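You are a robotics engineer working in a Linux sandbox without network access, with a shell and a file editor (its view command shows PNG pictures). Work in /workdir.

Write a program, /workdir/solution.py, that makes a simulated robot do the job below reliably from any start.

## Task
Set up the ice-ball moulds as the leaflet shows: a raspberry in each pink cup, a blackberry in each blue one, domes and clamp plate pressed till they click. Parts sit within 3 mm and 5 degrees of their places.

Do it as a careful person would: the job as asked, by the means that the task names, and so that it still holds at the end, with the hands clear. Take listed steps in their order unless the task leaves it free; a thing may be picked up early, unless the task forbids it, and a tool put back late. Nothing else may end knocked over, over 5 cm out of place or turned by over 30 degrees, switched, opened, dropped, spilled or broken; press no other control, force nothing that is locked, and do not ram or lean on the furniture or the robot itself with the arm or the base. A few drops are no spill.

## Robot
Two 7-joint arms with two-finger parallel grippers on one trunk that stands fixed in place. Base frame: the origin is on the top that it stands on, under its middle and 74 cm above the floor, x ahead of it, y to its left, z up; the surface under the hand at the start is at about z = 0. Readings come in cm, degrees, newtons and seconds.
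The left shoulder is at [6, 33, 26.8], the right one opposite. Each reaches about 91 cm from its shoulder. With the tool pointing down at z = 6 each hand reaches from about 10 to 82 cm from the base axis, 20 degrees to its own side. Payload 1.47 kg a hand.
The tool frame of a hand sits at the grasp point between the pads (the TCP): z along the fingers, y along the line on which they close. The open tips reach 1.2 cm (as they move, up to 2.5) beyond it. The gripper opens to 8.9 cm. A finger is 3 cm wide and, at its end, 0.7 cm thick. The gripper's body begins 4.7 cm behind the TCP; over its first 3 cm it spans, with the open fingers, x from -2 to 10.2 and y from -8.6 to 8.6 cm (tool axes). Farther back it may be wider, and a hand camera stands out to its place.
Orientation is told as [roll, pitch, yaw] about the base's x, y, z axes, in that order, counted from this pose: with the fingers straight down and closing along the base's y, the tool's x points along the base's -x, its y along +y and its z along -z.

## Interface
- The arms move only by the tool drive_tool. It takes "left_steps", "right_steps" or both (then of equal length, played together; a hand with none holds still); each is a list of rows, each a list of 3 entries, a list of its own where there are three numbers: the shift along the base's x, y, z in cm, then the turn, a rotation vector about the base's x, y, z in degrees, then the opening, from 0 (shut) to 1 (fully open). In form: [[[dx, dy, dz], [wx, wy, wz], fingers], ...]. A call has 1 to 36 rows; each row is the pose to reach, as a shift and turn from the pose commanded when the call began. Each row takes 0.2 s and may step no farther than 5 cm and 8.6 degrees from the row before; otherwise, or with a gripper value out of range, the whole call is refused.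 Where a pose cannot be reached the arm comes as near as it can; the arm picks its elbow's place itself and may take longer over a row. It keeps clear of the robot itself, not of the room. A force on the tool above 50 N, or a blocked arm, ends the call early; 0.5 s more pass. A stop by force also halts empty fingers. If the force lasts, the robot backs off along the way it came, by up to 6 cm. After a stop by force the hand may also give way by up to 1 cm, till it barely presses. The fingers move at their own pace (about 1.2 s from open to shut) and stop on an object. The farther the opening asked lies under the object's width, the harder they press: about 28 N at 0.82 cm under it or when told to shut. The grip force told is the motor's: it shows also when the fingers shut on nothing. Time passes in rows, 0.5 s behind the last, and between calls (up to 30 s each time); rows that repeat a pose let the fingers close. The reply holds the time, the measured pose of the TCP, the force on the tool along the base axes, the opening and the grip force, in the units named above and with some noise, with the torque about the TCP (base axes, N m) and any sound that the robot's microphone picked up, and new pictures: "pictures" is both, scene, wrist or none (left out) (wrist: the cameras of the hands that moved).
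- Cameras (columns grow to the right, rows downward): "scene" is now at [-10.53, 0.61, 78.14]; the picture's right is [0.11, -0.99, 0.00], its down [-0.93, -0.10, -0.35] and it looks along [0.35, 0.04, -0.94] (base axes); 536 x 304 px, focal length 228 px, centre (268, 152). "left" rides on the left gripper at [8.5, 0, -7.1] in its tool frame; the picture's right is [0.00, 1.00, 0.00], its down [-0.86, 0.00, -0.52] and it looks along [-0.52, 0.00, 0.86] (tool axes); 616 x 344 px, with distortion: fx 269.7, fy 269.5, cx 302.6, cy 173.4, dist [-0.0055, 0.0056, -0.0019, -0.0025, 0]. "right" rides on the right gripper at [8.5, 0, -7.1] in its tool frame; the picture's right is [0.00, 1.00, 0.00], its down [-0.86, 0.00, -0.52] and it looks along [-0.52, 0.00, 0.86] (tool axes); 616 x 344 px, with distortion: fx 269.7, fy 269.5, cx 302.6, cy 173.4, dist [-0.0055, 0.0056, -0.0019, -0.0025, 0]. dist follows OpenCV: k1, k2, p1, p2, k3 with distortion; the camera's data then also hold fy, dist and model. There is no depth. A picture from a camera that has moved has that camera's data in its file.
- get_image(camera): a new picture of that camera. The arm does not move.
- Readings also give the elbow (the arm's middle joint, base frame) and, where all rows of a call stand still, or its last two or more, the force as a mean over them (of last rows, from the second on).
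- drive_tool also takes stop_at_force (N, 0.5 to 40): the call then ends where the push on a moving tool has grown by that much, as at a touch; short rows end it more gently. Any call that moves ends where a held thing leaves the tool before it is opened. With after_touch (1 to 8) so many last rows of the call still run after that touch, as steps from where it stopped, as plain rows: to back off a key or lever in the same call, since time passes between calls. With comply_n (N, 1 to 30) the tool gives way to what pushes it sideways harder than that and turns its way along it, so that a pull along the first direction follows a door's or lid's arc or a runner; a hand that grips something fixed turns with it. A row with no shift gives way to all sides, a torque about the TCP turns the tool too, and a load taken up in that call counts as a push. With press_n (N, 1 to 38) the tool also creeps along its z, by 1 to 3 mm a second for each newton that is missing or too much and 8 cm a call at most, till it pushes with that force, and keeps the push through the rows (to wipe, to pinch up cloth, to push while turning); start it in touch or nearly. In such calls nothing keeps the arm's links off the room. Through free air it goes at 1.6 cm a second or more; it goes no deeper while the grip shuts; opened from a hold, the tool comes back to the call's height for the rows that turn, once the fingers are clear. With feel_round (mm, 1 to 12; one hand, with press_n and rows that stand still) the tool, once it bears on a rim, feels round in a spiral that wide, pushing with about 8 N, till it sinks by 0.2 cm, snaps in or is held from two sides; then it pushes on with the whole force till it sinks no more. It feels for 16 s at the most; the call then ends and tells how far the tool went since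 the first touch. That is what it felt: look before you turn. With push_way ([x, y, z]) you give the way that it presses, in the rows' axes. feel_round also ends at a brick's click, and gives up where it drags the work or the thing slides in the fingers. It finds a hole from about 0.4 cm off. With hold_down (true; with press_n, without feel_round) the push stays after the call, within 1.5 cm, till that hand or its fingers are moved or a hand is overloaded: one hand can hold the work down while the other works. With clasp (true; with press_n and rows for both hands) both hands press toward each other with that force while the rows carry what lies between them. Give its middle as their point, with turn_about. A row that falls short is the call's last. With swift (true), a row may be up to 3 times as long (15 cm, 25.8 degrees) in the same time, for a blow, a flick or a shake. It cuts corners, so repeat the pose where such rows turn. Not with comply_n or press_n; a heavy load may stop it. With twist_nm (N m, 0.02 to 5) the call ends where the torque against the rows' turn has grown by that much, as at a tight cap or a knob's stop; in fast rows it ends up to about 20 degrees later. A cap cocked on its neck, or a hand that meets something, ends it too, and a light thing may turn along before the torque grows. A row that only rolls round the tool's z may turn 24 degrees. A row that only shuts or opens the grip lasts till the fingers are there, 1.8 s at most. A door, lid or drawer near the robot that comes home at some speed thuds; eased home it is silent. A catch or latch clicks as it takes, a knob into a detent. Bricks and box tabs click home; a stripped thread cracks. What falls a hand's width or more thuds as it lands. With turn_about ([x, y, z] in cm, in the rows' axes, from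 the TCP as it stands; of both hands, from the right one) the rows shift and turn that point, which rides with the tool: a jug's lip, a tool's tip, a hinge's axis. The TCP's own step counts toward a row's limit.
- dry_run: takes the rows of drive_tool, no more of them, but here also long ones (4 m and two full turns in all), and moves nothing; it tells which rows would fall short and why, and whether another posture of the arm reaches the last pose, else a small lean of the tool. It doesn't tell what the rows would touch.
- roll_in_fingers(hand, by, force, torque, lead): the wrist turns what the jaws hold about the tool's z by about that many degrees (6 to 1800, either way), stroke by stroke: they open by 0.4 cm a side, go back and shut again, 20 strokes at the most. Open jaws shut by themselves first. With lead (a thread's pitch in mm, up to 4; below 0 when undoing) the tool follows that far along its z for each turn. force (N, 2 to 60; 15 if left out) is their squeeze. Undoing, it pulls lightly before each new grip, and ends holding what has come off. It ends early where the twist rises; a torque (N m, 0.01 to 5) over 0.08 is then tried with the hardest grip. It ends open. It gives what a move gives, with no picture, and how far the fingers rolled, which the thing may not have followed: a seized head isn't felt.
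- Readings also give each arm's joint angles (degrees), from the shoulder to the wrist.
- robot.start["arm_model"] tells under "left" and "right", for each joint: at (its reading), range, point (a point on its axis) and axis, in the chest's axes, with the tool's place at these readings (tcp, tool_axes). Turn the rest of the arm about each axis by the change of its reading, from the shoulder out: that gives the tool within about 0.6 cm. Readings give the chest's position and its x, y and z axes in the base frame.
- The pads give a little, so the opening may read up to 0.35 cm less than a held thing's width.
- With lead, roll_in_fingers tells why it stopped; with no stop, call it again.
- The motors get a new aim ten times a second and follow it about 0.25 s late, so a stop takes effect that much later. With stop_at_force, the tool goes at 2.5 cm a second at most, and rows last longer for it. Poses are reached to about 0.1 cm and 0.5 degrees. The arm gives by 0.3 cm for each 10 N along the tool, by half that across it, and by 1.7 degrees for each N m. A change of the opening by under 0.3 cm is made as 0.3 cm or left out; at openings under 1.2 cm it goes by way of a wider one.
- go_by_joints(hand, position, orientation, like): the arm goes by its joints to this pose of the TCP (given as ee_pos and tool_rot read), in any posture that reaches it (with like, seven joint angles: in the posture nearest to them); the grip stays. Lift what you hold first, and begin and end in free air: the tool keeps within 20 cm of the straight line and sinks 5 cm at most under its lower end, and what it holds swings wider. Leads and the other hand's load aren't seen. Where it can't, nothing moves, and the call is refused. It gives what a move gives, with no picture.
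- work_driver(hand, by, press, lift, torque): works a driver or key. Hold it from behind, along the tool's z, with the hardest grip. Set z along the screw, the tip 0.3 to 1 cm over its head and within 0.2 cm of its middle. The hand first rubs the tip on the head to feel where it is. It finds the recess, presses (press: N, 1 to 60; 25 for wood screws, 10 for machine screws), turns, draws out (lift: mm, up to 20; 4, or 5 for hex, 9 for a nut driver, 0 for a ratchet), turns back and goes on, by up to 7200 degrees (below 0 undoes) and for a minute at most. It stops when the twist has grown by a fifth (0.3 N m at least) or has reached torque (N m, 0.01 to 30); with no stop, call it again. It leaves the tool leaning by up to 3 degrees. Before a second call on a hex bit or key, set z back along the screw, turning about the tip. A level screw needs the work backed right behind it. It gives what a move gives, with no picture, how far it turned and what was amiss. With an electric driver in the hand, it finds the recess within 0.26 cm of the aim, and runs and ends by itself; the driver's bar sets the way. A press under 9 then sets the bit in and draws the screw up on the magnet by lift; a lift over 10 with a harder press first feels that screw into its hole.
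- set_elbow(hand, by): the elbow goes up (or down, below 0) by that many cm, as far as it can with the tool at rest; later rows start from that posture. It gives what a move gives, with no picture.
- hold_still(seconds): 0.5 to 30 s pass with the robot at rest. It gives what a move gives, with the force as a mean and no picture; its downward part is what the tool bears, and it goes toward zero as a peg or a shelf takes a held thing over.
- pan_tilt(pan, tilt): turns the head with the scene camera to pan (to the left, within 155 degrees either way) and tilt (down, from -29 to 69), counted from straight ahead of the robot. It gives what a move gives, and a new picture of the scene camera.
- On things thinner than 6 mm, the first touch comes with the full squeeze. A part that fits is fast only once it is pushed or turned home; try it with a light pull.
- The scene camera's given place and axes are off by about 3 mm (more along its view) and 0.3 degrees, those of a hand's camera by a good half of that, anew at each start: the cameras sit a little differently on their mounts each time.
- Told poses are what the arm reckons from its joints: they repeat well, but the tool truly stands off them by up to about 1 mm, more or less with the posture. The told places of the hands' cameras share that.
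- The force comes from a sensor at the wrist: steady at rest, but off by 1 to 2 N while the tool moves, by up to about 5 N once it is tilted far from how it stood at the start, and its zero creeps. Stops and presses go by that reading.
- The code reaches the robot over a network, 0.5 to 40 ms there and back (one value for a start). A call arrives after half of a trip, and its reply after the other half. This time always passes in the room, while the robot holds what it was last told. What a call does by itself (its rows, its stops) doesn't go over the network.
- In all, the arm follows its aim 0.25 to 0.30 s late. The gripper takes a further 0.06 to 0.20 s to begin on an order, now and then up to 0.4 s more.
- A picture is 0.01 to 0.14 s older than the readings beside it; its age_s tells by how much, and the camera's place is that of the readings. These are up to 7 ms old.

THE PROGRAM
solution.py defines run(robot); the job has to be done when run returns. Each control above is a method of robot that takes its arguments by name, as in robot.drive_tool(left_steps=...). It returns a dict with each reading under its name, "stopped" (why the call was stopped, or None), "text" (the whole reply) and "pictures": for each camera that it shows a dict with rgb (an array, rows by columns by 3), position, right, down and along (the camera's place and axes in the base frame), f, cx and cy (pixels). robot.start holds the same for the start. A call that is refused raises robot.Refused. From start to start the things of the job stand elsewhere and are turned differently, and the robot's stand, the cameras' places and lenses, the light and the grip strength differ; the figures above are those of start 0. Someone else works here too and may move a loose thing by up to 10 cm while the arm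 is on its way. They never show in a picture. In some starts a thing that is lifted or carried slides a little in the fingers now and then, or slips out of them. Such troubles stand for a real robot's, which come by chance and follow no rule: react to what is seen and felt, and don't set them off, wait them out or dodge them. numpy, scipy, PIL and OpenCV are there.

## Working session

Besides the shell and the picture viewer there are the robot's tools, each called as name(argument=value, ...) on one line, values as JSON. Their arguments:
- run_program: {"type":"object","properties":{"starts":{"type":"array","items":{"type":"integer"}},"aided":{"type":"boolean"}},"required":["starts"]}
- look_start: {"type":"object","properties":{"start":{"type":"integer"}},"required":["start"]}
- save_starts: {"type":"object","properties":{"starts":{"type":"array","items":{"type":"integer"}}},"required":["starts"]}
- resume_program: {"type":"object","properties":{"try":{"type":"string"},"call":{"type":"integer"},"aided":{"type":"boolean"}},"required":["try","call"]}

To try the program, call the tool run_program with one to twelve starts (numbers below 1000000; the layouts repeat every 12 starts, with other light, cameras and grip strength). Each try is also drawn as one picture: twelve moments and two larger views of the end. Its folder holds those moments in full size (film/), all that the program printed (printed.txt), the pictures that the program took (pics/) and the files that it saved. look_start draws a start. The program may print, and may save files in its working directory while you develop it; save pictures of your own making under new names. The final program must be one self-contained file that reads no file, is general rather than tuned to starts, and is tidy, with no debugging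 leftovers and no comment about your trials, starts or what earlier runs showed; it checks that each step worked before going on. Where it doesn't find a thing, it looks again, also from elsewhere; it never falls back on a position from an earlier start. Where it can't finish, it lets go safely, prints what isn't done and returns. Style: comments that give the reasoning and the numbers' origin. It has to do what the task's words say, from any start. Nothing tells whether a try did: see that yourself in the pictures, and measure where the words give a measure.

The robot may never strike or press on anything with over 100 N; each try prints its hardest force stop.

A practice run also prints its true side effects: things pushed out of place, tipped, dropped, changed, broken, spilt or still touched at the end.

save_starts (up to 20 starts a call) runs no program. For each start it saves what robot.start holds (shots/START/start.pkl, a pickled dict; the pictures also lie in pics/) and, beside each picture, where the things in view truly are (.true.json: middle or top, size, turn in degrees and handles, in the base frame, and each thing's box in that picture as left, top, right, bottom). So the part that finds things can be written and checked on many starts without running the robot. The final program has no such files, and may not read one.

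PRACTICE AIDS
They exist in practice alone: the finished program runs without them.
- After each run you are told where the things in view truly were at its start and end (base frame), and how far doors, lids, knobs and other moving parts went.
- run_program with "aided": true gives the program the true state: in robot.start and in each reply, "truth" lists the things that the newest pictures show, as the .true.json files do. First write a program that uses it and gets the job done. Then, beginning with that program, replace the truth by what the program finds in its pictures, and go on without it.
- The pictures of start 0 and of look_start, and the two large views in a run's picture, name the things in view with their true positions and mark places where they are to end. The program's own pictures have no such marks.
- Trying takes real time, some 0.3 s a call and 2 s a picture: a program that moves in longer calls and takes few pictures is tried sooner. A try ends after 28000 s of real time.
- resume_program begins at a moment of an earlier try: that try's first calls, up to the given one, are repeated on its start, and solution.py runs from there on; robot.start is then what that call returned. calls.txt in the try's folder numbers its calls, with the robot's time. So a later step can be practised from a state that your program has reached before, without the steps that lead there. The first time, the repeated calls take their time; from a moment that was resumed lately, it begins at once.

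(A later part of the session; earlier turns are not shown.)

```bash
cd /workdir; cat src/d_see.py src/e_body.py
```

```text
# ---------------------------------------------------------------------------------------------
# Seeing.  Colours are taken as log ratios and relative to the table's wood, which removes the
# light's and the camera's cast and most of the shadows.

def finger_hulls(width):
    """Corner points of the convex pieces that make up the two fingers, in the tool frame."""
    y, z = width / 2, tip_reach(width)
    pieces = [lattice((-1.5, 1.5), (y, y + 0.75), (z, z - 1.6)),
              lattice((-1.5, 1.5), (y, y + 1.3), (z - 1.5, z - 4.4)),
              np.vstack([lattice((-1.2, 1.2), (y, y + 1.7), (z - 3.6,)),
                         lattice((-1.2, 1.2), (y + 0.3, y + 4.2), (z - 6.8,))])]
    return pieces + [piece * (1, -1, 1) for piece in pieces]


def ball_hull(ball, eye):
    across = np.linalg.svd((ball[:3] - eye)[None])[2][1:]
    return ball[:3] + circle(ball[3], 0, 12)[:, :2] @ across


def behind(points, eye, drums):
    """Which points the drums hide from the eye."""
    if not len(drums):
        return np.zeros(len(points), bool)
    drums, ray = np.array(drums), points - eye
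    centre, flat = drums[:, :2] - eye[:2], (ray[:, :2] ** 2).sum(-1)[:, None] + 1e-9
    nearest = ray[:, :2] @ centre.T / flat
    half = (drums[:, 2] ** 2 - (centre ** 2).sum(-1)) / flat + nearest ** 2
    reach = np.sqrt(np.maximum(half, 0))
    levels = (drums[:, 3:].T[:, None] - eye[2]) / ray[:, 2:]
    enters = np.maximum(nearest - reach, levels.min(0))
    leaves = np.minimum(nearest + reach, levels.max(0))
    return ((half > 0) & (enters < leaves) & (enters < 1) & (leaves > 0)).any(-1)


def told_pose(picture):
    return (np.array(picture['position']),
            np.array([picture[axis] for axis in ('right', 'down', 'along')]).T)


class View:
    """A picture, and the place and axes of the camera that took it."""

    def __init__(self, picture, eye, axes, error):
        """`error` is how far off the camera's pose may put a thing on the table."""
        self.eye, self.axes, self.error = eye, axes, error
        self.rgb = picture['rgb'].astype(np.float32)
        self.size = np.array(self.rgb.shape[1::-1])
        self.focal = np.array([picture['f'], picture.get('fy', picture['f'])])
        self.centre = np.array([picture['cx'], picture['cy']]) - 0.5   # counted from pixel middles
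        self.distortion = np.array(picture.get('dist', np.zeros(5)))
        self.cover = np.full(self.rgb.shape[:2], np.inf, np.float32)
        # For edges: lightness and two colour differences, to be divided by the light around.
        smooth = cv2.GaussianBlur(self.rgb, (0, 0), 0.7)
        self.tones = smooth @ np.float32([[1 / 3, 1, -0.7], [1 / 3, -1, -0.7], [1 / 3, 0, 1.4]])
        self.light = cv2.GaussianBlur(self.tones[..., 0], (0, 0), 4) + 25
        dy, dx = np.gradient(cv2.GaussianBlur(self.tones, (0, 0), 1.2), axis=(0, 1))
        self.slopes = np.dstack([(a * b).sum(-1) / self.light ** 2
                                 for a, b in ((dx, dx), (dx, dy), (dy, dy))])
        self.logs = np.log(smooth + 6)
        self.tint, self.colours = {}, {}

    def project(self, points):
        local = (points - self.eye) @ self.axes
        x, y = (np.clip(local[..., k] / np.maximum(local[..., 2], 0.05), -3, 3) for k in (0, 1))
        k1, k2, p1, p2, k3 = self.distortion
        r = np.minimum(x * x + y * y, 2.5)   # the lens's formula holds only within the picture
        swell = 1 + r * (k1 + r * (k2 + r * k3))
        return np.stack([x * swell + 2 * p1 * x * y + p2 * (r + 2 * x * x),
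                         y * swell + 2 * p2 * x * y + p1 * (r + 2 * y * y)],
                        -1) * self.focal + self.centre

    def scale(self, point):
        """Pixels per cm at a point."""
        return self.focal[0] / length(point - self.eye)

    def hide(self, hulls, wholly=False):
        """Notes where convex bodies cover what lies behind them, or wholly, the picture."""
        for hull in hulls:
            if ((hull - self.eye) @ self.axes[:, 2]).max() > 1:
                mask = np.zeros(self.cover.shape, np.uint8)
                corners = cv2.convexHull(np.int32(np.round(self.project(hull))))
                cv2.fillConvexPoly(mask, corners, 1)
                cv2.polylines(mask, [corners], True, 1, 4)
                near = 0 if wholly else length(hull - self.eye).min()
                np.minimum(self.cover, near, out=self.cover, where=mask > 0)

    def sample(self, image, pixels):
        column, row = (np.clip(pixels[..., k] + 0.5, 0, self.size[k] - 1).astype(int)
                       for k in (0, 1))
        return image[row, column]

    def shows(self, points, pixels=None):
        """Which points lie in the picture and are not covered."""
        pixels = self.project(points) if pixels is None else pixels
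        return (((pixels > 3) & (pixels < self.size - 4)).all(-1)
                & (self.sample(self.cover, pixels) > length(points - self.eye)))

    def tell_colours(self, ground):
        """Soft masks of the colours, given points that lie mostly on bare wood."""
        tint = self.logs[..., ::2] - self.logs[..., 1:2]   # red and blue against green
        # Under neutral light the wood is at (0.26, -0.33); casts move it by up to 0.1.
        wood = np.array([0.26, -0.33])
        seen = self.sample(tint, self.project(ground[self.shows(ground)]))
        for within in (0.2, 0.1):
            near = seen[length(seen - wood) < within]
            if len(near) > 30:
                wood = np.median(near, 0)
        red, blue = np.moveaxis(tint - wood.astype(np.float32), -1, 0)
        # From there, white is at (-0.25, 0.28), a dome (-0.18, 0.21), pink (0.22, 0.42),
        # blue (-0.4, 0.75), teal (-0.9, 0.22) and a raspberry (0.9, 0.38).
        self.tint = {'red': red, 'blue': blue}
        pale, warm = 0.75 * blue - 0.66 * red, 0.75 * red + 0.66 * blue
        grey = ramp(np.abs(warm), 0.24, 0.14)
        self.colours = {
            'wood': ramp(np.hypot(red, blue), 0.2, 0.1),
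            'pale': ramp(pale, 0.07, 0.24) * ramp(pale, 0.65, 0.5) * grey,
            'pink': ramp(warm, 0.14, 0.3) * ramp(red, -0.02, 0.1) * ramp(red, 0.95, 0.75),
            'blue': ramp(blue + warm, 0.38, 0.62) * ramp(red, 0.06, -0.04),
            'teal': ramp(red, -0.38, -0.55) * ramp(blue, 0.6, 0.45),
            'red': ramp(red - 0.6 * blue, 0.05, 0.4) * ramp(red, 0.15, 0.4)}
        # The tray is whiter than the glare on the wood, and may hold cups.
        self.colours['tray'] = np.maximum.reduce([self.colours['pale'] * ramp(pale, 0.15, 0.28),
                                                  self.colours['pink'], self.colours['blue']])
        # Black is what is much darker than the brightest around it, and has no colour.
        light = self.logs[..., 0]
        reach = int(np.clip(3 * self.scale(self.eye * (1, 1, 0)), 9, 75)) | 1
        around = cv2.morphologyEx(light, cv2.MORPH_CLOSE, np.ones((reach, reach), np.uint8))
        self.colours['black'] = (ramp(around - light, 0.3, 0.7) * ramp(red, 0.3, 0.1)
                                 * ramp(pale, 0.7, 0.55) * ramp(pale, 0.02, 0.12))

    def share(self, colour, points):
        """How much of the colour the points show, and which of them show at all."""
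        pixels = self.project(points)
        return self.sample(self.colours[colour], pixels), self.shows(points, pixels)


COLOURS = {'tray': 'tray', 'pink cup': 'pink', 'blue cup': 'blue', 'raspberry': 'red',
           'blackberry': 'black', 'dome': 'pale', 'clamp plate': 'teal'}


class Room:
    """What stands fast: the leaflet on its easel, the table, and the wall behind it."""

    # The leaflet is an A3 sheet that leans back at 62 degrees; easel and all, it is 19.3 deep.
    HALF_WIDTH, DEPTH, HEIGHT, LEAN = 21.0, 19.3, 26.5, rz(90.0) @ ry(-62.0)[:, 0]
    TABLE = np.array([120.0, 85.0])

    def __init__(self):
        # Both frames have x to the right and y to the back as one faces the leaflet.  They start
        # at the middle of the leaflet's foot and at the table's back right corner.
        self.leaflet = self.table = None
        self.ground = lattice(np.arange(0, 50, 1.5), np.arange(-30, 30, 1.5), [0])

    def leaflet_hull(self):
        top = self.LEAN * self.HEIGHT / self.LEAN[2]
        profile = np.array([(0, -0.5, 0), top - (0, 0.5, 0), top + (0, 1, 0), (0, self.DEPTH, 0)])
        corners = np.vstack([profile + (s * self.HALF_WIDTH, 0, 0) for s in (1, -1)])
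        return self.leaflet[0] + corners @ self.leaflet[1].T

    def gaps(self, points):
        """Distances to the leaflet, the wall and whatever stands on the table next to ours."""
        x, y, z = np.moveaxis((points - self.leaflet[0]) @ self.leaflet[1], -1, 0)
        sides = np.stack([np.abs(x) - self.HALF_WIDTH, y - self.DEPTH, z - self.HEIGHT,
                          z * self.LEAN[1] - y * self.LEAN[2]])
        # The leaflet's place is known to a centimetre; the wall stands 2 behind the table.
        leaflet = np.maximum(sides.max(0), length(np.maximum(sides[[0, 3]], 0).T).T) - 1.0
        x, y, z = np.moveaxis((points - self.table[0]) @ self.table[1], -1, 0)
        beside = np.maximum.reduce([12 - x, z - self.HEIGHT - 2, 62 - length(points[..., :2])])
        return np.minimum.reduce([leaflet, -y - 1.0, beside])

    def find_leaflet(self, views):
        """Fits the three teal plates printed on the leaflet, its margins and the wood before it."""
        def on_face(spots):
            return spots[:, :1] * (1, 0, 0) + spots[:, 1:] * self.LEAN

        plates = np.vstack([np.vstack([circle(radius, 0, 8)[:, :2], (0, 0)]) + (x, y)
                            for x, y, radius in ((-15, 8.5, 1.5), (-2.8, 9.8, 2.5), (12.3, 7, 3))])
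        margins = np.vstack([lattice(np.arange(-19, 20, 3.8), (1.4, 15.5)),
                             lattice((-20, -10, 5.5, 19.5), (4, 8, 11)),
                             lattice((-20, 19.5), (18, 23, 28))])
        marks = (('teal', on_face(plates), 1.0), ('pale', on_face(margins), 0.7),
                 ('wood', lattice(np.arange(-20, 21, 5), [-1.2], [0]), 0.3))

        def scores(poses):
            total = 0
            for colour, spots, weight in marks:
                points = np.float32(spots @ rz(-poses[:, 2]) + (poses * (1, 1, 0))[:, None])
                shares, shown = np.moveaxis([view.share(colour, points) for view in views], 1, 0)
                # A spot that no picture shows counts as a poor match.
                match = ((shares * shown).sum(0) + 0.03) / (shown.sum(0) + 0.1)
                total = total + weight * match.mean(-1)
            return total

        # Its foot is within reach and it faces the robot, give or take 60 degrees.
        poses = lattice(np.arange(10, 85, 2.5), np.arange(-65, 66, 2.5), np.arange(-60, 61, 8.0))
        poses[:, 2] += heading(poses) - 90
        for step, keep in ((1.0, 12), (0.5, 2), (0.25, 1)):
            best = poses[np.argsort(-scores(poses))[:keep]]
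            poses = (best[:, None] + step * lattice(*[range(-2, 3)] * 3) * (1, 1, 2)).reshape(-1, 3)
        found = scores(poses)
        if found.max() > 1.35:
            self.leaflet = (poses[found.argmax()] * (1, 1, 0), rz(poses[found.argmax(), 2]))
        return found.max() > 1.35

    def find_table(self, views):
        """Finds the back and right edges, where the wood gives way to wall and grey table."""
        cells = lattice(np.arange(-60, 120.0), np.arange(-110, 110.0), [0]).reshape(180, 220, 3)
        points, outward = [], []
        for view in views:
            wood, shown = view.share('wood', cells)
            slope = np.dstack(np.gradient(cv2.GaussianBlur(wood, (5, 5), 1.2)))
            border = (cv2.erode(np.uint8(shown), np.ones((5, 5))) > 0) & (length(slope) > 0.15)
            points.append(cells[border] - self.leaflet[0])
            outward.append(-slope[border])
        points, outward = np.vstack(points), np.vstack(outward)

        def edge(normal, least, most):
            """The length and distance of the longest straight border that faces that way."""
            facing = outward @ normal[:2]
            weights = facing * ramp(facing / length(outward), 0.96, 0.995)
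            bins = np.arange(least - 1.25, most, 0.5)
            lengths = np.convolve(np.histogram(points @ normal, bins, weights=weights)[0],
                                  np.ones(5), 'valid')
            return lengths.max(), least + lengths.argmax() / 2

        turns = self.leaflet[1] @ rz(np.arange(-40, 40.1, 1))
        edges = np.array([[edge(axes[:, 0], 15, 110), edge(axes[:, 1], 18, 50)] for axes in turns])
        best = edges[..., 0].sum(-1).argmax()
        (side_length, side), (back_length, back) = edges[best]
        if back_length < 8:
            return False
        if side_length < 5:   # until that edge shows, the leaflet is taken to stand in the middle
            side = self.TABLE[0] / 2
        self.table = (self.leaflet[0] + turns[best] @ (side, back, 0), turns[best])
        self.ground = self.grid(1.5).reshape(-1, 3)
        return True

    def grid(self, step, z=0, beyond=0):
        """Points over the whole table top, in rows and columns."""
        x, y = (np.arange(-size - beyond, beyond, step) for size in self.TABLE)
        points = self.table[0] + lattice(x, y, [z]) @ self.table[1].T
        return np.float32(points).reshape(len(x), len(y), 3)

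    def on_table(self, points, margin=1):
        local = ((points - self.table[0]) @ self.table[1])[..., :2]
        return ((local < -margin) & (local > margin - self.TABLE)).all(-1)


def spots(view, room, kind, level):
    """Places on a level where a disc of the part's size shows its colour and a ring does not."""
    height, inner, near, far = SHAPES[kind].spot
    step = 0.25 if inner < 2 else 0.5
    grid = room.grid(step, level + height, far)
    colour, shown = view.share(COLOURS[kind], grid)
    # Seen flatter than 25 degrees, parts smear too much to be told.
    shown = np.float32(shown & (length(grid - view.eye) < 2.4 * (view.eye[2] - height)))
    span = np.arange(-int(far / step), int(far / step) + 1) * step
    radius = np.hypot(span[:, None], span)
    means = []
    for kernel, least in ((radius <= inner, 0.5), ((radius >= near) & (radius <= far), 0.25)):
        kernel = np.float32(kernel / kernel.sum())
        total, seen = (cv2.filter2D(image, -1, kernel, borderType=cv2.BORDER_CONSTANT)
                       for image in (colour * shown, shown))
        means.append(np.where(seen > least, total / np.maximum(seen, 0.1), np.nan))
    scores = cv2.GaussianBlur(np.nan_to_num(means[0] * (1 - means[1]) ** 2), (0, 0), 1.5)
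    peaks = (scores == maximum_filter(scores, int(2 * inner / step) | 1)) & (scores > 0.2)
    places = grid[peaks][np.argsort(-scores[peaks])] * (1, 1, 0) + level * UP
    return [place for place in places if room.on_table(place)][:3 + 2 * COUNTS[kind]]


def match(view, thing, rounds=3):
    """Centres a part's silhouette on its colour.

    Returns the part with its score: how well the colour fills the silhouette and keeps out of a
    band round it.  Returns None where too little of it shows.
    """
    for step in range(rounds + 1):
        hulls = thing.hulls()
        middle = np.vstack(hulls).mean(0)
        centre, pixels = view.project(middle), [view.project(hull) for hull in hulls]
        blur, band = 0.8, 2 + 0.12 * thing.shape.spot[1] * view.scale(middle)
        # All is done in a window of 80 pixels round the part, whatever its size in the picture.
        zoom = 38 / (np.abs(np.vstack(pixels) - centre).max() + blur + band)
        window = np.c_[zoom * np.eye(2), 40 - zoom * centre]
        colour, cover = (cv2.warpAffine(image, window, (80, 80), flags=how) for image, how in
                         ((view.colours[COLOURS[thing.kind]], cv2.INTER_LINEAR),
                          (view.cover, cv2.INTER_NEAREST)))
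        shown = cover > length(middle - view.eye)
        inside = np.zeros((80, 80), np.uint8)
        for corners in pixels:
            corners = np.int32(np.round(16 * (40 + zoom * (corners - centre))))
            cv2.fillConvexPoly(inside, cv2.convexHull(corners), 1, shift=4)
        away = cv2.distanceTransform(1 - inside, cv2.DIST_L2, 3) / zoom
        inside, around = inside > 0, (away > blur) & (away < blur + band)
        if shown[inside].mean() < 0.55 or shown[around].mean() < 0.3:
            return None
        weights = colour * shown * (away < blur + band)
        if step == rounds or weights.sum() < 20:
            break
        cells = lattice(range(80), range(80))[:, ::-1]
        shift = weights.ravel() @ cells / weights.sum() - cells[(inside & shown).ravel()].mean(0)
        slopes = view.project(middle + 0.1 * np.eye(3)[:2]) - centre
        thing = thing.moved(thing.place + np.r_[0.1 * np.linalg.solve(slopes.T, shift / zoom), 0])
    score = colour[inside & shown].mean() * (1 - colour[around & shown].mean()) ** 2
    # About a pixel and a half of error, more if seen flat or in part.
    flat = length(middle - view.eye) / (view.eye[2] - middle[2])
    doubt = (view.error + 1.5 * flat / view.scale(middle)
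             + 0.6 * thing.shape.spot[1] * (~shown[inside]).mean())
    return replace(thing, score=score, doubt=doubt)


def candidates(view, room, kind, level=0, least=0.42):
    """What looks like parts of one kind, on the table or a higher level, the clearest first."""
    found = []
    for place in spots(view, room, kind, level):
        if SHAPES[kind] is BERRY and not level:   # in its dish, or fallen on the bare table
            wood, shown = view.share('wood', place + circle(2.0, 0))
            place[2] = DISH_FLOOR * ((wood * shown).sum() < 0.35 * shown.sum())
        yaws = np.arange(0, 90, 11.25) if SHAPES[kind].slab else [0.0]
        tries = [match(view, Thing(kind, place, rz(yaw))) for yaw in yaws]
        best = max(filter(None, tries), key=lambda thing: thing.score, default=None)
        if best and best.score > least and all(
                length(best.place - other.place) > SHAPES[kind].spot[1] for other in found):
            found.append(best)
    return sorted(found, key=lambda thing: -thing.score)


def visible_edges(view, things):
    """The things' edge points, and directions, that the things themselves do not hide."""
    outlines = [thing.outline(view.eye) for thing in things]
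    points, along = (np.vstack(part) for part in zip(*outlines))
    free = ~np.any([behind((points - thing.place) @ thing.axes, (view.eye - thing.place) @ thing.axes,
                           thing.shape.solids) for thing in things], 0)
    return points[free], along[free]


def fit(view, things, blockers, freedoms):
    """Moves a rigid group of things until its edges lie on those in the picture.

    Each freedom is a shift and a turn (six numbers) about the first thing's place, as large as
    the search is to be wide.  Returns the first thing and the share of the edges that was found.
    """
    pivot, freedoms = things[0].place, np.array(freedoms, float)
    points, along = visible_edges(view, things)

    def moved(amounts):
        change = amounts @ freedoms
        return (points - pivot) @ turned(change[3:]).T + pivot + change[:3]

    def open_to_view(where):
        return view.shows(where) & ~behind(where, view.eye, blockers)

    # A coarse search first, in steps of two pixels or so, on a blurred picture.
    amounts, shown = np.zeros(len(freedoms)), open_to_view(points)
    if shown.sum() < 15:
        return things[0], 0.0
    some = np.flatnonzero(shown)[::1 + shown.sum() // 150]
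    pixels, normals = edge_normals(view, points[some], along[some])
    slides = np.array([view.project(moved(0.1 * unit)[some]) - pixels
                       for unit in np.eye(len(freedoms))]) * 10
    most = (25, 25, 12, 5)[len(freedoms) - 1]   # some 15000 trials at the most
    counts = np.clip(length(slides).mean(-1) / 2, 2, most).astype(int)
    trials = lattice(*[np.linspace(-1, 1, 2 * count + 1) for count in counts])
    changes = trials @ freedoms
    at = view.project(points[some] + changes[:, None, :3]
                      + np.cross(np.radians(changes[:, None, 3:]), points[some] - pivot))
    xx, xy, yy = np.moveaxis(view.sample(view.slopes, at), -1, 0)
    across = np.sqrt(np.maximum(0, xx * normals[:, 0] ** 2 + yy * normals[:, 1] ** 2
                                + 2 * xy * normals[:, 0] * normals[:, 1]))
    amounts = trials[(across / (across + 0.03)).mean(-1).argmax()]

    for window in (3.0, 2.0, 1.5):
        shown = open_to_view(moved(amounts))
        targets, normals, weights = edges_near(view, moved(amounts)[shown], along[shown], window)

        def misses(amounts):
            return ((view.project(moved(amounts)[shown]) - targets) * normals).sum(-1)

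        # The last terms keep a freedom that the picture does not fix where it was.
        amounts = least_squares(lambda a: np.r_[weights * misses(a), 0.3 * a], amounts,
                                loss='cauchy', f_scale=0.5).x
    change = amounts @ freedoms
    found = (weights * (np.abs(misses(amounts)) < 1)).sum() / max(len(weights), 25)
    return things[0].moved(pivot + change[:3], turned(change[3:]) @ things[0].axes), found


def fit_on_side(view, thing, blockers):
    """Like `fit`, for a part that lies on its side with its top any way round."""
    guesses = filter(None, (match(view, thing.on_side(yaw)) for yaw in range(0, 360, 15)))
    fits = [fit(view, [guess], blockers, level_freedoms(0.8, 10)) for guess in guesses]
    # A cup's foot shows only edges that its mouth shows too, so their number counts as well.
    return max(fits, key=lambda result: result[1] ** 2 * len(visible_edges(view, result[:1])[0]),
               default=(thing, 0.0))


def edge_normals(view, points, along):
    pixels = view.project(points)
    way = view.project(points + 0.02 * along) - pixels
    return pixels, way[:, ::-1] * (1, -1) / (length(way)[:, None] + 1e-9)


def edges_near(view, points, along, window):
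    """For each model point: the pixel of the edge next to it, its normal, and a weight."""
    pixels, normals = edge_normals(view, points, along)
    offsets = np.arange(-window - 0.75, window + 0.76, 0.25)
    columns, rows = np.moveaxis(pixels[:, None] + offsets[:, None] * normals[:, None], -1, 0)
    tones = np.stack([map_coordinates(view.tones[..., k], [rows, columns], order=1, mode='nearest')
                      for k in range(3)], -1)
    slope = length(tones[:, 6:] - tones[:, :-6]) / 1.5 / view.sample(view.light, pixels)[:, None]
    before, middle, after = slope[:, :-2], slope[:, 1:-1], slope[:, 2:]
    offsets = offsets[4:-4]
    peaks = np.where((middle >= before) & (middle > after), middle, 0)
    best = (np.arange(len(points)), (peaks / (1 + (offsets / window) ** 2)).argmax(-1))
    bend = np.minimum(before[best] - 2 * middle[best] + after[best], -1e-9)
    shift = offsets[best[1]] + 0.25 * np.clip((before[best] - after[best]) / bend / 2, -1, 1)
    # The wood's grain and the picture's noise change by about 2 % of the light in a pixel.
    return pixels + shift[:, None] * normals, normals, ramp(peaks[best], 0.012, 0.035)


def level_freedoms(span, turn=0):
    """Shifts along the table, and a turn about the vertical if one is given."""
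    return [(span, 0, 0, 0, 0, 0), (0, span, 0, 0, 0, 0)] + [(0, 0, 0, 0, 0, turn)] * bool(turn)


# ---------------------------------------------------------------------------------------------
# The robot: readings, short straight moves, moves by the joints, and pictures.

class Body:

    def __init__(self, robot):
        self.robot, self.readings = robot, robot.start
        self.arms = {hand: Arm(robot.start, hand) for hand in HANDS}
        self.asked = {hand: self.width(hand) for hand in HANDS}
        self.clicks = 0
        # Each hand's camera: its place and axes in the tool frame, and how surely that is known.
        self.mounts, self.sureness = {}, {hand: 0 for hand in HANDS}
        for hand in HANDS:
            (place, tool), (eye, axes) = self.pose(hand), told_pose(robot.start['pictures'][hand])
            self.mounts[hand] = (eye - place) @ tool, tool.T @ axes

    def note(self, reply):
        self.readings = reply
        self.clicks += any(sound in str(reply.get('heard')) for sound in ('snap', 'click'))
        return reply

    def pose(self, hand):
        angles = Rotation.from_euler('xyz', self.readings[hand + '_tool_rot'], degrees=True)
        return np.array(self.readings[hand + '_ee_pos']), angles.as_matrix() @ FINGERS_DOWN

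    def joints(self, hand):
        return np.array(self.readings[hand + '_joint angles'])

    def width(self, hand):
        return self.readings[hand + '_gripper_width']

    def squeeze(self, hand):
        return self.readings[hand + '_finger_force']

    def force(self, hand):
        return np.array(self.readings[hand + '_ft_force'])

    def drive(self, hand, place=None, axes=None, width=None, rest=0, step=2.5, **options):
        """Goes straight to a pose, `step` in a row, and rests there for so many rows.

        Returns why the call was stopped, or None.
        """
        here, now = self.pose(hand)
        shift = np.zeros(3) if place is None else place - here
        turn = Rotation.from_matrix(np.eye(3) if axes is None else axes @ now.T)
        turn = turn.as_rotvec(degrees=True)
        if width is not None:
            self.asked[hand] = width
        opening = float(np.clip(self.asked[hand] / FULL_WIDTH, 0, 1))
        count = int(min(max(length(shift) / step, length(turn) / 6), 28)) + 1
        rows = [[(share * shift).tolist(), (share * turn).tolist(), opening]
                for share in np.minimum(np.arange(1, count + rest + 1) / count, 1)]
        try:
            return self.note(self.robot.drive_tool(**{hand + '_steps': rows}, **options))['stopped']
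        except self.robot.Refused as refusal:
            raise Trouble(f'a move of the {hand} hand was refused: {refusal}') from refusal

    def swing(self, hand, goal):
        """Goes along the straight joint line toward a posture, as far as one call can.

        Returns the posture that was aimed at, or None if even a short step is refused.
        """
        start = self.joints(hand)
        line = np.linspace(start, goal, 17)
        places, axes = self.arms[hand].tool(line)
        # The robot takes such a move only if the tool neither strays nor sinks much, and it may
        # lose the posture where the wrist goes through its stretched position in a long step.
        strays = length(places - np.linspace(places[0], places[-1], 17)).max()
        sinks = places[[0, -1], 2].min() - places[:, 2].min()
        short = np.abs(goal - start).max() < 12
        if not short and (strays > 15 or sinks > 3.5 or start[5] * goal[5] < 0):
            return self.swing(hand, line[8])
        angles = Rotation.from_matrix(axes[-1] @ FINGERS_DOWN).as_euler('xyz', degrees=True)
        try:
            reply = self.robot.go_by_joints(hand=hand, position=places[-1].tolist(),
                                            orientation=angles.tolist(), like=goal.tolist())
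        except self.robot.Refused:
            return None if short else self.swing(hand, line[8])
        if self.note(reply)['stopped']:
            raise Trouble(f'the {hand} arm was stopped on its way: {reply["stopped"]}')
        return goal

    def hand_view(self, hand):
        """The hand camera's picture of the last reply.

        The camera sits some 2 mm off its told place, which is all the play that a cup has in its
        well.  The open fingers, whose place is known, show where it really sits.
        """
        (place, tool), (eye, axes) = self.pose(hand), self.mounts[hand]
        view = View(self.readings['pictures'][hand], place + tool @ eye, tool @ axes, 0.1)
        if self.width(hand) > FULL_WIDTH - 0.05 and self.sureness[hand] < 0.9:
            fingers, share = fit(view, [Thing('fingers', place, tool)], [], 0.6 * np.eye(6)[:3])
            if share > max(self.sureness[hand], 0.5):
                view.eye = view.eye + place - fingers.place
                self.mounts[hand], self.sureness[hand] = ((view.eye - place) @ tool, axes), share
        return view

    def view(self, camera, room):
        """The camera's picture of the last reply, with robot and leaflet marked as cover."""
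        if camera in HANDS:
            view = self.hand_view(camera)
        else:
            picture = self.readings['pictures'][camera]
            view = View(picture, *told_pose(picture), 0.7)
        hulls = [drum_hull(drum) for drum in MAST[:-1]]
        for hand, arm in self.arms.items():
            place, axes = self.pose(hand)
            balls = arm.balls(self.joints(hand), self.width(hand)) + (0, 0, 0, 0.8)
            if hand == camera:   # of its own hand, a camera sees only the fingers
                balls = balls[:sum(map(len, arm.links[:5]))]
            hulls += [ball_hull(ball, view.eye) for ball in balls]
            hulls += [place + hull @ axes.T for hull in finger_hulls(self.width(hand))]
            hulls += [drum_hull(drum) for drum in arm.foot]
        view.hide(hulls + ([room.leaflet_hull()] if room.leaflet else []))
        view.tell_colours(room.ground)
        return view
```

```bash
cd /workdir; cat src/f_map.py src/g_scout.py
```

```text
# ---------------------------------------------------------------------------------------------
# What is where.  Things may be moved at any time, so every picture corrects the map.

TRAY_SURE = 0.4   # the share of its edges that has to show for the tray to count as seen
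LOST = 1.5        # the doubt about the place of a tray that has to be searched for


def outranks(old, new):
    """Whether a known thing is to be believed rather than a new sighting in its place."""
    if old.kind == new.kind:
        return old.doubt < new.doubt and length(old.place - new.place) < 2 * new.doubt + 0.3
    # Shadows and highlights on a part can look like a smaller one.
    return old.score + 0.2 * np.sign(old.shape.spot[1] - new.shape.spot[1]) > new.score


class Map:

    def __init__(self):
        self.room = Room()
        self.tray = None
        self.laid = []         # the parts that are set up, with poses in the tray's frame
        self.loose = []
        self.fumbled = set()   # the kinds of which a part has escaped the fingers
        self.mistaken = []     # places at which a closer look did not find the expected part

    def seated(self, part):
        """A part with its pose in the tray's frame, as it stands in the base frame."""
        return part.moved(self.tray.place + self.tray.axes @ part.place, self.tray.axes @ part.axes)

    def stack(self):
        """The tray and all that is in it."""
        return [self.tray] + [self.seated(part) for part in self.laid] if self.tray else []

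    def edged_stack(self):
        """The stack's parts whose edges can be fitted; a dome hides the rim of its cup."""
        return [thing for thing in self.stack() if thing.shape in (TRAY, CUP, PLATE)]

    def obstacles(self, but=None):
        return [drum + (0, 0, min(thing.doubt, 1.5), 0, 0) for thing in self.stack() + self.loose
                if thing is not but for drum in thing.drums('drums')]

    def of_kind(self, kind):
        return [thing for thing in self.loose if thing.kind == kind]

    def mistakes(self, thing):
        return sum(length(thing.place - place) < 3 for place in self.mistaken)

    def missing(self):
        kinds = [thing.kind for thing in self.stack() + self.loose]
        return [kind for kind, count in COUNTS.items() if kinds.count(kind) < count]

    def fit_tray(self, view, guess, span, turn):
        """The tray's pose near a guess, by its edges and those of what is in it."""
        known, self.tray = self.tray, guess
        things, domes = self.edged_stack(), [t for t in self.stack() if t.shape is DOME]
        self.tray = known
        tray, share = fit(view, things, drums_of(domes), level_freedoms(span, turn))
        tray.doubt = view.error + 0.4 / view.scale(tray.place)
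        return tray, share

    def track_tray(self, view):
        """Follows the tray; returns whether this picture showed it."""
        if self.tray:
            tray, share = self.fit_tray(view, self.tray, 0.7 + self.tray.doubt, 3)
            if share > TRAY_SURE:
                # A poorer look counts only if it tells that the tray has moved.
                if (tray.doubt < self.tray.doubt + 0.01 or view.scale(tray.place) > 11
                        or length(tray.place - self.tray.place) > 0.3 + 2 * tray.doubt):
                    self.tray = tray
                return True
        # It has been moved, or is not in the picture.  Square as it is, it is taken to have turned
        # least; at first, to face as the leaflet does.
        facing = self.tray.yaw if self.tray else heading(self.room.leaflet[1][:, 0])
        guesses = candidates(view, self.room, 'tray')
        fits = [self.fit_tray(view, guess.moved(guess.place, rz(
            facing + wrapped(guess.yaw - facing, 90))), 2.0, 9) for guess in guesses[:2]]
        tray, share = max(fits, key=lambda result: result[1], default=(None, 0))
        if share > TRAY_SURE + 0.15:
            self.tray = tray
            return True
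        if self.tray:
            wood, shown = view.share('wood', self.tray.place + circle(5, 1.5))
            if (wood * shown).mean() > 0.4:
                self.tray.doubt = LOST
        return False

    def shows_seated(self, view, part):
        """Whether the picture shows the part's colour where the part is to end."""
        height, radius = part.shape.patch
        patch = self.seated(part).place + np.vstack([circle(radius * share, height, 16)
                                                     for share in (0.75, 1)])
        colour, shown = view.share(COLOURS[part.kind], patch)
        return shown.mean() > 0.3 and colour[shown].mean() > 0.3

    def forget_gone(self, view):
        """Drops the loose things that a picture shows to be gone."""
        def gone(thing):
            there = match(view, thing, 0)
            others = drums_of(other for other in self.loose if other is not thing)
            return (there and there.score < 0.15 and there.doubt < max(0.6, thing.doubt)
                    and not behind(thing.middle[None], view.eye, others)[0])

        self.loose = [thing for thing in self.loose if not gone(thing)]

    def admit(self, new):
        """Takes a sighting into the map, unless what is known in its place outranks it."""
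        rivals = [old for old in self.loose if length((old.place - new.place)[:2])
                  < max(old.shape.spot[1] + new.shape.spot[1], 2.2)
                  and not any(one.perched and not one.shape.slab and other.shape.slab
                              for one, other in ((old, new), (new, old)))]
        if not any(outranks(old, new) for old in rivals):
            self.loose = [old for old in self.loose if old not in rivals] + [new]

    def perched(self, view, kind):
        """Sightings of a fallen part on top of the tray, of what is in it, or of the plate."""
        for base in self.stack()[:1] + self.of_kind('clamp plate'):
            half, _, top = base.shape.slab
            hollows = np.c_[WELLS, np.full(4, WELL_FLOOR)]
            if SHAPES[kind] is PLATE:   # it lies on the domes' spouts, unless it has found the post
                top, hollows = DOME_SEAT + DOME.drums[-1][4], PLATE_SEAT * UP[None]
            hollows = base.place + hollows @ base.axes.T
            # Shadows on the tray look like blackberries, with scores of up to 0.6.
            least = 0.62 if kind == 'blackberry' else 0.42
            for new in candidates(view, self.room, kind, top, least):
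                if (np.abs((new.place - base.place) @ base.axes)[:2].max() < half
                        and new.score > least + 0.1 * self.mistakes(new)):
                    hollow = hollows[length(hollows - new.place).argmin()]
                    sunk = base is self.tray and length((hollow - new.place)[:2]) < 1.3
                    yield replace(new, place=hollow if sunk else new.place, perched=True)

    def notice(self, view):
        """Corrects the loose things by a picture."""
        sure = [thing.kind for thing in self.laid + self.loose
                if thing.score > 0.42 and not thing.perched]
        lost = [kind for kind in self.fumbled if sure.count(kind) < COUNTS[kind]]
        if 'clamp plate' not in lost:
            view.hide(hulls_of(self.stack()[1:]), wholly=True)
        fallen = [new for kind in lost for new in self.perched(view, kind)]
        view.hide(hulls_of(self.stack() + fallen), wholly=True)
        self.forget_gone(view)
        for new in fallen:
            self.admit(new)
        # Big things come first: each hides its patch of the picture from the search for the next.
        for kind in ('clamp plate', 'pink cup', 'blue cup', 'raspberry', 'blackberry', 'dome'):
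            if sum(part.kind == kind for part in self.laid) < COUNTS[kind]:
                # Fallen over, a part fills only a third of its upright silhouette.
                least = 0.3 if kind in lost and SHAPES[kind] in ON_SIDE else 0.42
                for new in candidates(view, self.room, kind, 0, least):
                    view.hide(new.hulls(), wholly=True)
                    self.admit(new)


# ---------------------------------------------------------------------------------------------
# Getting about and looking round.

CRUISE = 8.0     # on long moves, hand and load stay above the tallest thing, a dome in its cup
RISE = 9.3       # how high a part is lifted, and from where it is looked at: CRUISE and margins
TOUCH = 4.0      # the force that ends an approach: above the sensor's 2 N of error while moving
GENTLE = 0.15    # step in a row before a sure touch: the arm stops 0.25 s late, at 33 N for each cm


def load_balls(held):
    points = np.vstack(held.hulls())
    points = points[::len(points) // 24]
    return np.c_[points, np.full(len(points), 0.2)]


class Scout:
    """Moves the arms through free air and keeps the map up to date."""

    def __init__(self, robot):
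        self.robot, self.body, self.map = robot, Body(robot), Map()
        self.random = np.random.default_rng(0)
        self.parked = {hand: False for hand in HANDS}
        self.refused = {hand: [] for hand in HANDS}
        self.first_views = []
        self.hand = None   # the hand at work
        self.held = None   # what it holds, with its pose in the tool's frame

    def holds(self, hand):
        return hand == self.hand and self.held is not None

    def space(self, hand, width, drums=None, load=(), floor=CRUISE, shunned=(), alone=False):
        """The hand's free room; `alone` supposes that the other arm has been parked."""
        body, other = self.body, HANDS[hand == 'left']
        posture = self.park_posture(other) if alone else body.joints(other)
        drums = (self.map.obstacles() if drums is None else drums) + [
            drum for arm in body.arms.values() for drum in arm.foot]
        return Space(body.arms[hand], body.arms[other].balls(posture, body.width(other)),
                     self.map.room, drums, width, load, floor, shunned)

    def go(self, hand, goal, **more):
        """Takes the arm and its load to a posture, round all that is known to be in the way."""
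        body, path = self.body, None
        self.parked[hand] = False
        load = load_balls(self.held) if self.holds(hand) else ()
        for _ in range(60):
            if travel(body.joints(hand), goal) < 1:
                return
            path = path or Route(self.space(hand, body.width(hand), load=load, **more),
                                 body.joints(hand), goal, self.random,
                                 self.refused[hand]).postures()
            if not path:
                break
            aim = body.swing(hand, path[0])
            if aim is None:
                self.refused[hand].append((body.joints(hand), path[0]))
            elif travel(aim, goal) < 1:
                return
            # The arm may end in a somewhat different posture; the rest is then planned anew.
            if aim is None or travel(body.joints(hand), aim) > 6:
                path = None
            elif aim is path[0]:
                path.pop(0)
        raise Blocked(f'no free way was found for the {hand} arm')

    def park_posture(self, hand):
        """Hand high and turned away from the other arm, as far as the wall allows."""
        if self.parked[hand]:
            return self.body.joints(hand)
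        arm = self.body.arms[hand]
        outward = np.arange(-20, 131, 5.0)
        postures = np.tile([0, -22, 0, 112, 0, 90, 0.0], (len(outward), 1))
        postures[:, 0] = outward * np.sign(arm.shoulder[1]) * arm.sign[0]
        balls = [arm.balls(posture, FULL_WIDTH) for posture in postures]
        gaps = np.array([(self.map.room.gaps(b[:, :3]) - b[:, 3]).min() for b in balls])
        return postures[(np.abs(outward - 65) + 300 * ramp(gaps, 7, 0)).argmin()]

    def park(self, hand):
        if not self.parked[hand]:
            self.go(hand, self.park_posture(hand), floor=CRUISE + 4)
            self.parked[hand] = True

    def take(self, hand):
        """Makes room for this hand."""
        self.park(HANDS[hand == 'left'])

    def picture(self, hand):
        """A picture from the hand at rest; the extra row lets the arm settle first."""
        self.body.drive(hand, pictures='wrist')
        return self.body.view(hand, self.map.room)

    def head_picture(self, pan, tilt):
        self.body.note(self.robot.pan_tilt(pan=pan, tilt=tilt))
        return self.body.view('scene', self.map.room)

    def look(self, view):
        """Takes a picture into the map; returns whether it showed the tray."""
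        if self.held:
            view.hide(from_frame(self.held, *self.body.pose(self.hand)).hulls(), wholly=True)
        tray_seen = self.map.track_tray(view)
        self.map.notice(view)
        return tray_seen

    def find_room(self):
        """Finds leaflet and table before any long move, turning the head until both are seen."""
        body, room = self.body, self.map.room
        views = [body.view(camera, room) for camera in ('scene',) + HANDS]
        # Straight up is free: the hands start before the leaflet, which leans away from them.
        for hand in HANDS:
            place = body.pose(hand)[0]
            if place[2] < room.HEIGHT + 7:
                body.drive(hand, np.r_[place[:2], room.HEIGHT + 7])
        for pan, tilt in ((0, 62), (30, 55), (-30, 55), (0, 45), (60, 55), (-60, 55)):
            views.append(self.head_picture(pan, tilt))
            if room.find_leaflet(views):
                for view in views:
                    view.hide([room.leaflet_hull()])
                    view.tell_colours(room.ground)
                if room.find_table(views):
                    self.first_views = views
                    return
        raise Trouble('the leaflet and the table were not found')

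    def lookouts(self, hand, cells):
        """Postures from which the hand's camera looks down on the table, and what each sees."""
        arm, room = self.body.arms[hand], self.map.room
        places = np.repeat(room.grid(12, 29).reshape(-1, 3), 4, 0)
        yaws = heading(places - arm.shoulder) + np.resize([180, 90, -90, 180], len(places))
        # At a tilt of 31 degrees the camera looks straight down; at 0, back towards the arm.
        tilts = np.resize([31, 31, 31, 0], len(yaws))
        postures, index = arm.postures(places, tool_axes(yaws, tilts))
        good = (arm.strain(postures) < 1.2) & (
            self.space(hand, FULL_WIDTH, alone=True).slack(postures) > 2)
        postures = postures[good][np.unique(index[good], return_index=True)[1]]
        screens = MAST + [(*other.shoulder[:2], 7, 0, 35) for other in self.body.arms.values()] + [
            (*(room.leaflet[0] + room.leaflet[1] @ (x, 12, 0))[:2], 8, 0, 24) for x in (-14, 0, 14)]
        sights = []
        for place, axes in zip(*arm.tool(postures)):
            # The camera's place and axes on the tool; fingers fill the lowest third of its picture.
            eye = place + axes @ (8.5, 0, -7.1)
            right, down, along = np.array([(0, 1, 0), (-0.86, 0, -0.52), (-0.52, 0, 0.86)]) @ (
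                (cells - eye) @ axes).T
            sights.append((np.abs(right) < along) & (down > -0.52 * along) & (down < 0.15 * along)
                          & (length(cells - eye) < 62) & ~behind(cells, eye, screens))
        return [(hand, posture, sight) for posture, sight in zip(postures, sights)]

    def survey(self, enough, looks=14, about=()):
        """Looks over the table, each time from where most is new, until `enough` says so.

        If places are given, only what lies `about` them counts.
        """
        room = self.map.room
        cells = room.grid(3, 1.5).reshape(-1, 3)
        beyond_leaflet = ((cells - room.leaflet[0]) @ room.leaflet[1])[:, :2]
        # What no camera has seen counts most; the head's camera misses berries and domes at times.
        worth = np.where((np.abs(beyond_leaflet[:, 0]) < 24) & (beyond_leaflet[:, 1] > -2), 0, 1.0)
        worth *= room.on_table(cells) * (1.2 - ramp(length(cells), 30, 100))
        if about:
            worth *= ramp(length(cells[:, None] - about).min(-1), 9, 4)

        def take_in(view, left):
            seen = np.all([view.shows(cells + step) for step in circle(3, 0, 4)], 0)
            worth[seen & (length(cells - view.eye) < (65 if left < 0.2 else 120))] *= left
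            self.look(view)

        take_in(self.head_picture(0, 66), 0.3)
        lookouts = [lookout for hand in HANDS for lookout in self.lookouts(hand, cells)]
        for _ in range(looks):
            if not lookouts or enough():
                break
            gains = [worth[sight].sum() / (1 + travel(self.body.joints(hand), posture) / 400)
                     for hand, posture, sight in lookouts]
            hand, posture, sight = lookouts.pop(np.argmax(gains))
            try:
                self.take(hand)
                if not self.holds(hand):
                    self.body.drive(hand, width=FULL_WIDTH)
                self.go(hand, posture, floor=CRUISE + 4)
            except Blocked:
                continue
            worth[sight] *= 0.7
            take_in(self.picture(hand), 0.1)

    def find_all(self):
        room = self.map.room
        self.find_room()
        for view in self.first_views:
            self.look(view)
        for hand in sorted(HANDS, key=lambda hand: abs(self.body.pose(hand)[0][1]), reverse=True):
            self.park(hand)
        # With the arms out of the way, more of the table's edges and of the leaflet shows.
        views = [self.head_picture(pan, 58) for pan in (25, -25)]
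        room.find_table(self.first_views + views)
        for view in views:
            self.look(view)
        self.survey(lambda: not self.map.missing())

    def look_closer(self, places):
        """Forgets what showed only faintly, and looks at these places from close by."""
        self.map.loose = [thing for thing in self.map.loose if thing.score > 0.6]
        self.survey(lambda: False, 2, places)

    def find(self, kind):
        """Searches the table until the tray and all parts of a kind are known; one has to be."""
        def tray_known():
            return self.map.tray and self.map.tray.doubt < LOST

        def all_known():
            return tray_known() and kind not in self.map.missing()

        if not all_known():
            self.survey(all_known)
        if not (tray_known() and (kind == 'tray' or self.map.of_kind(kind))):
            raise NotFound(f'no {kind} is to be seen')
```

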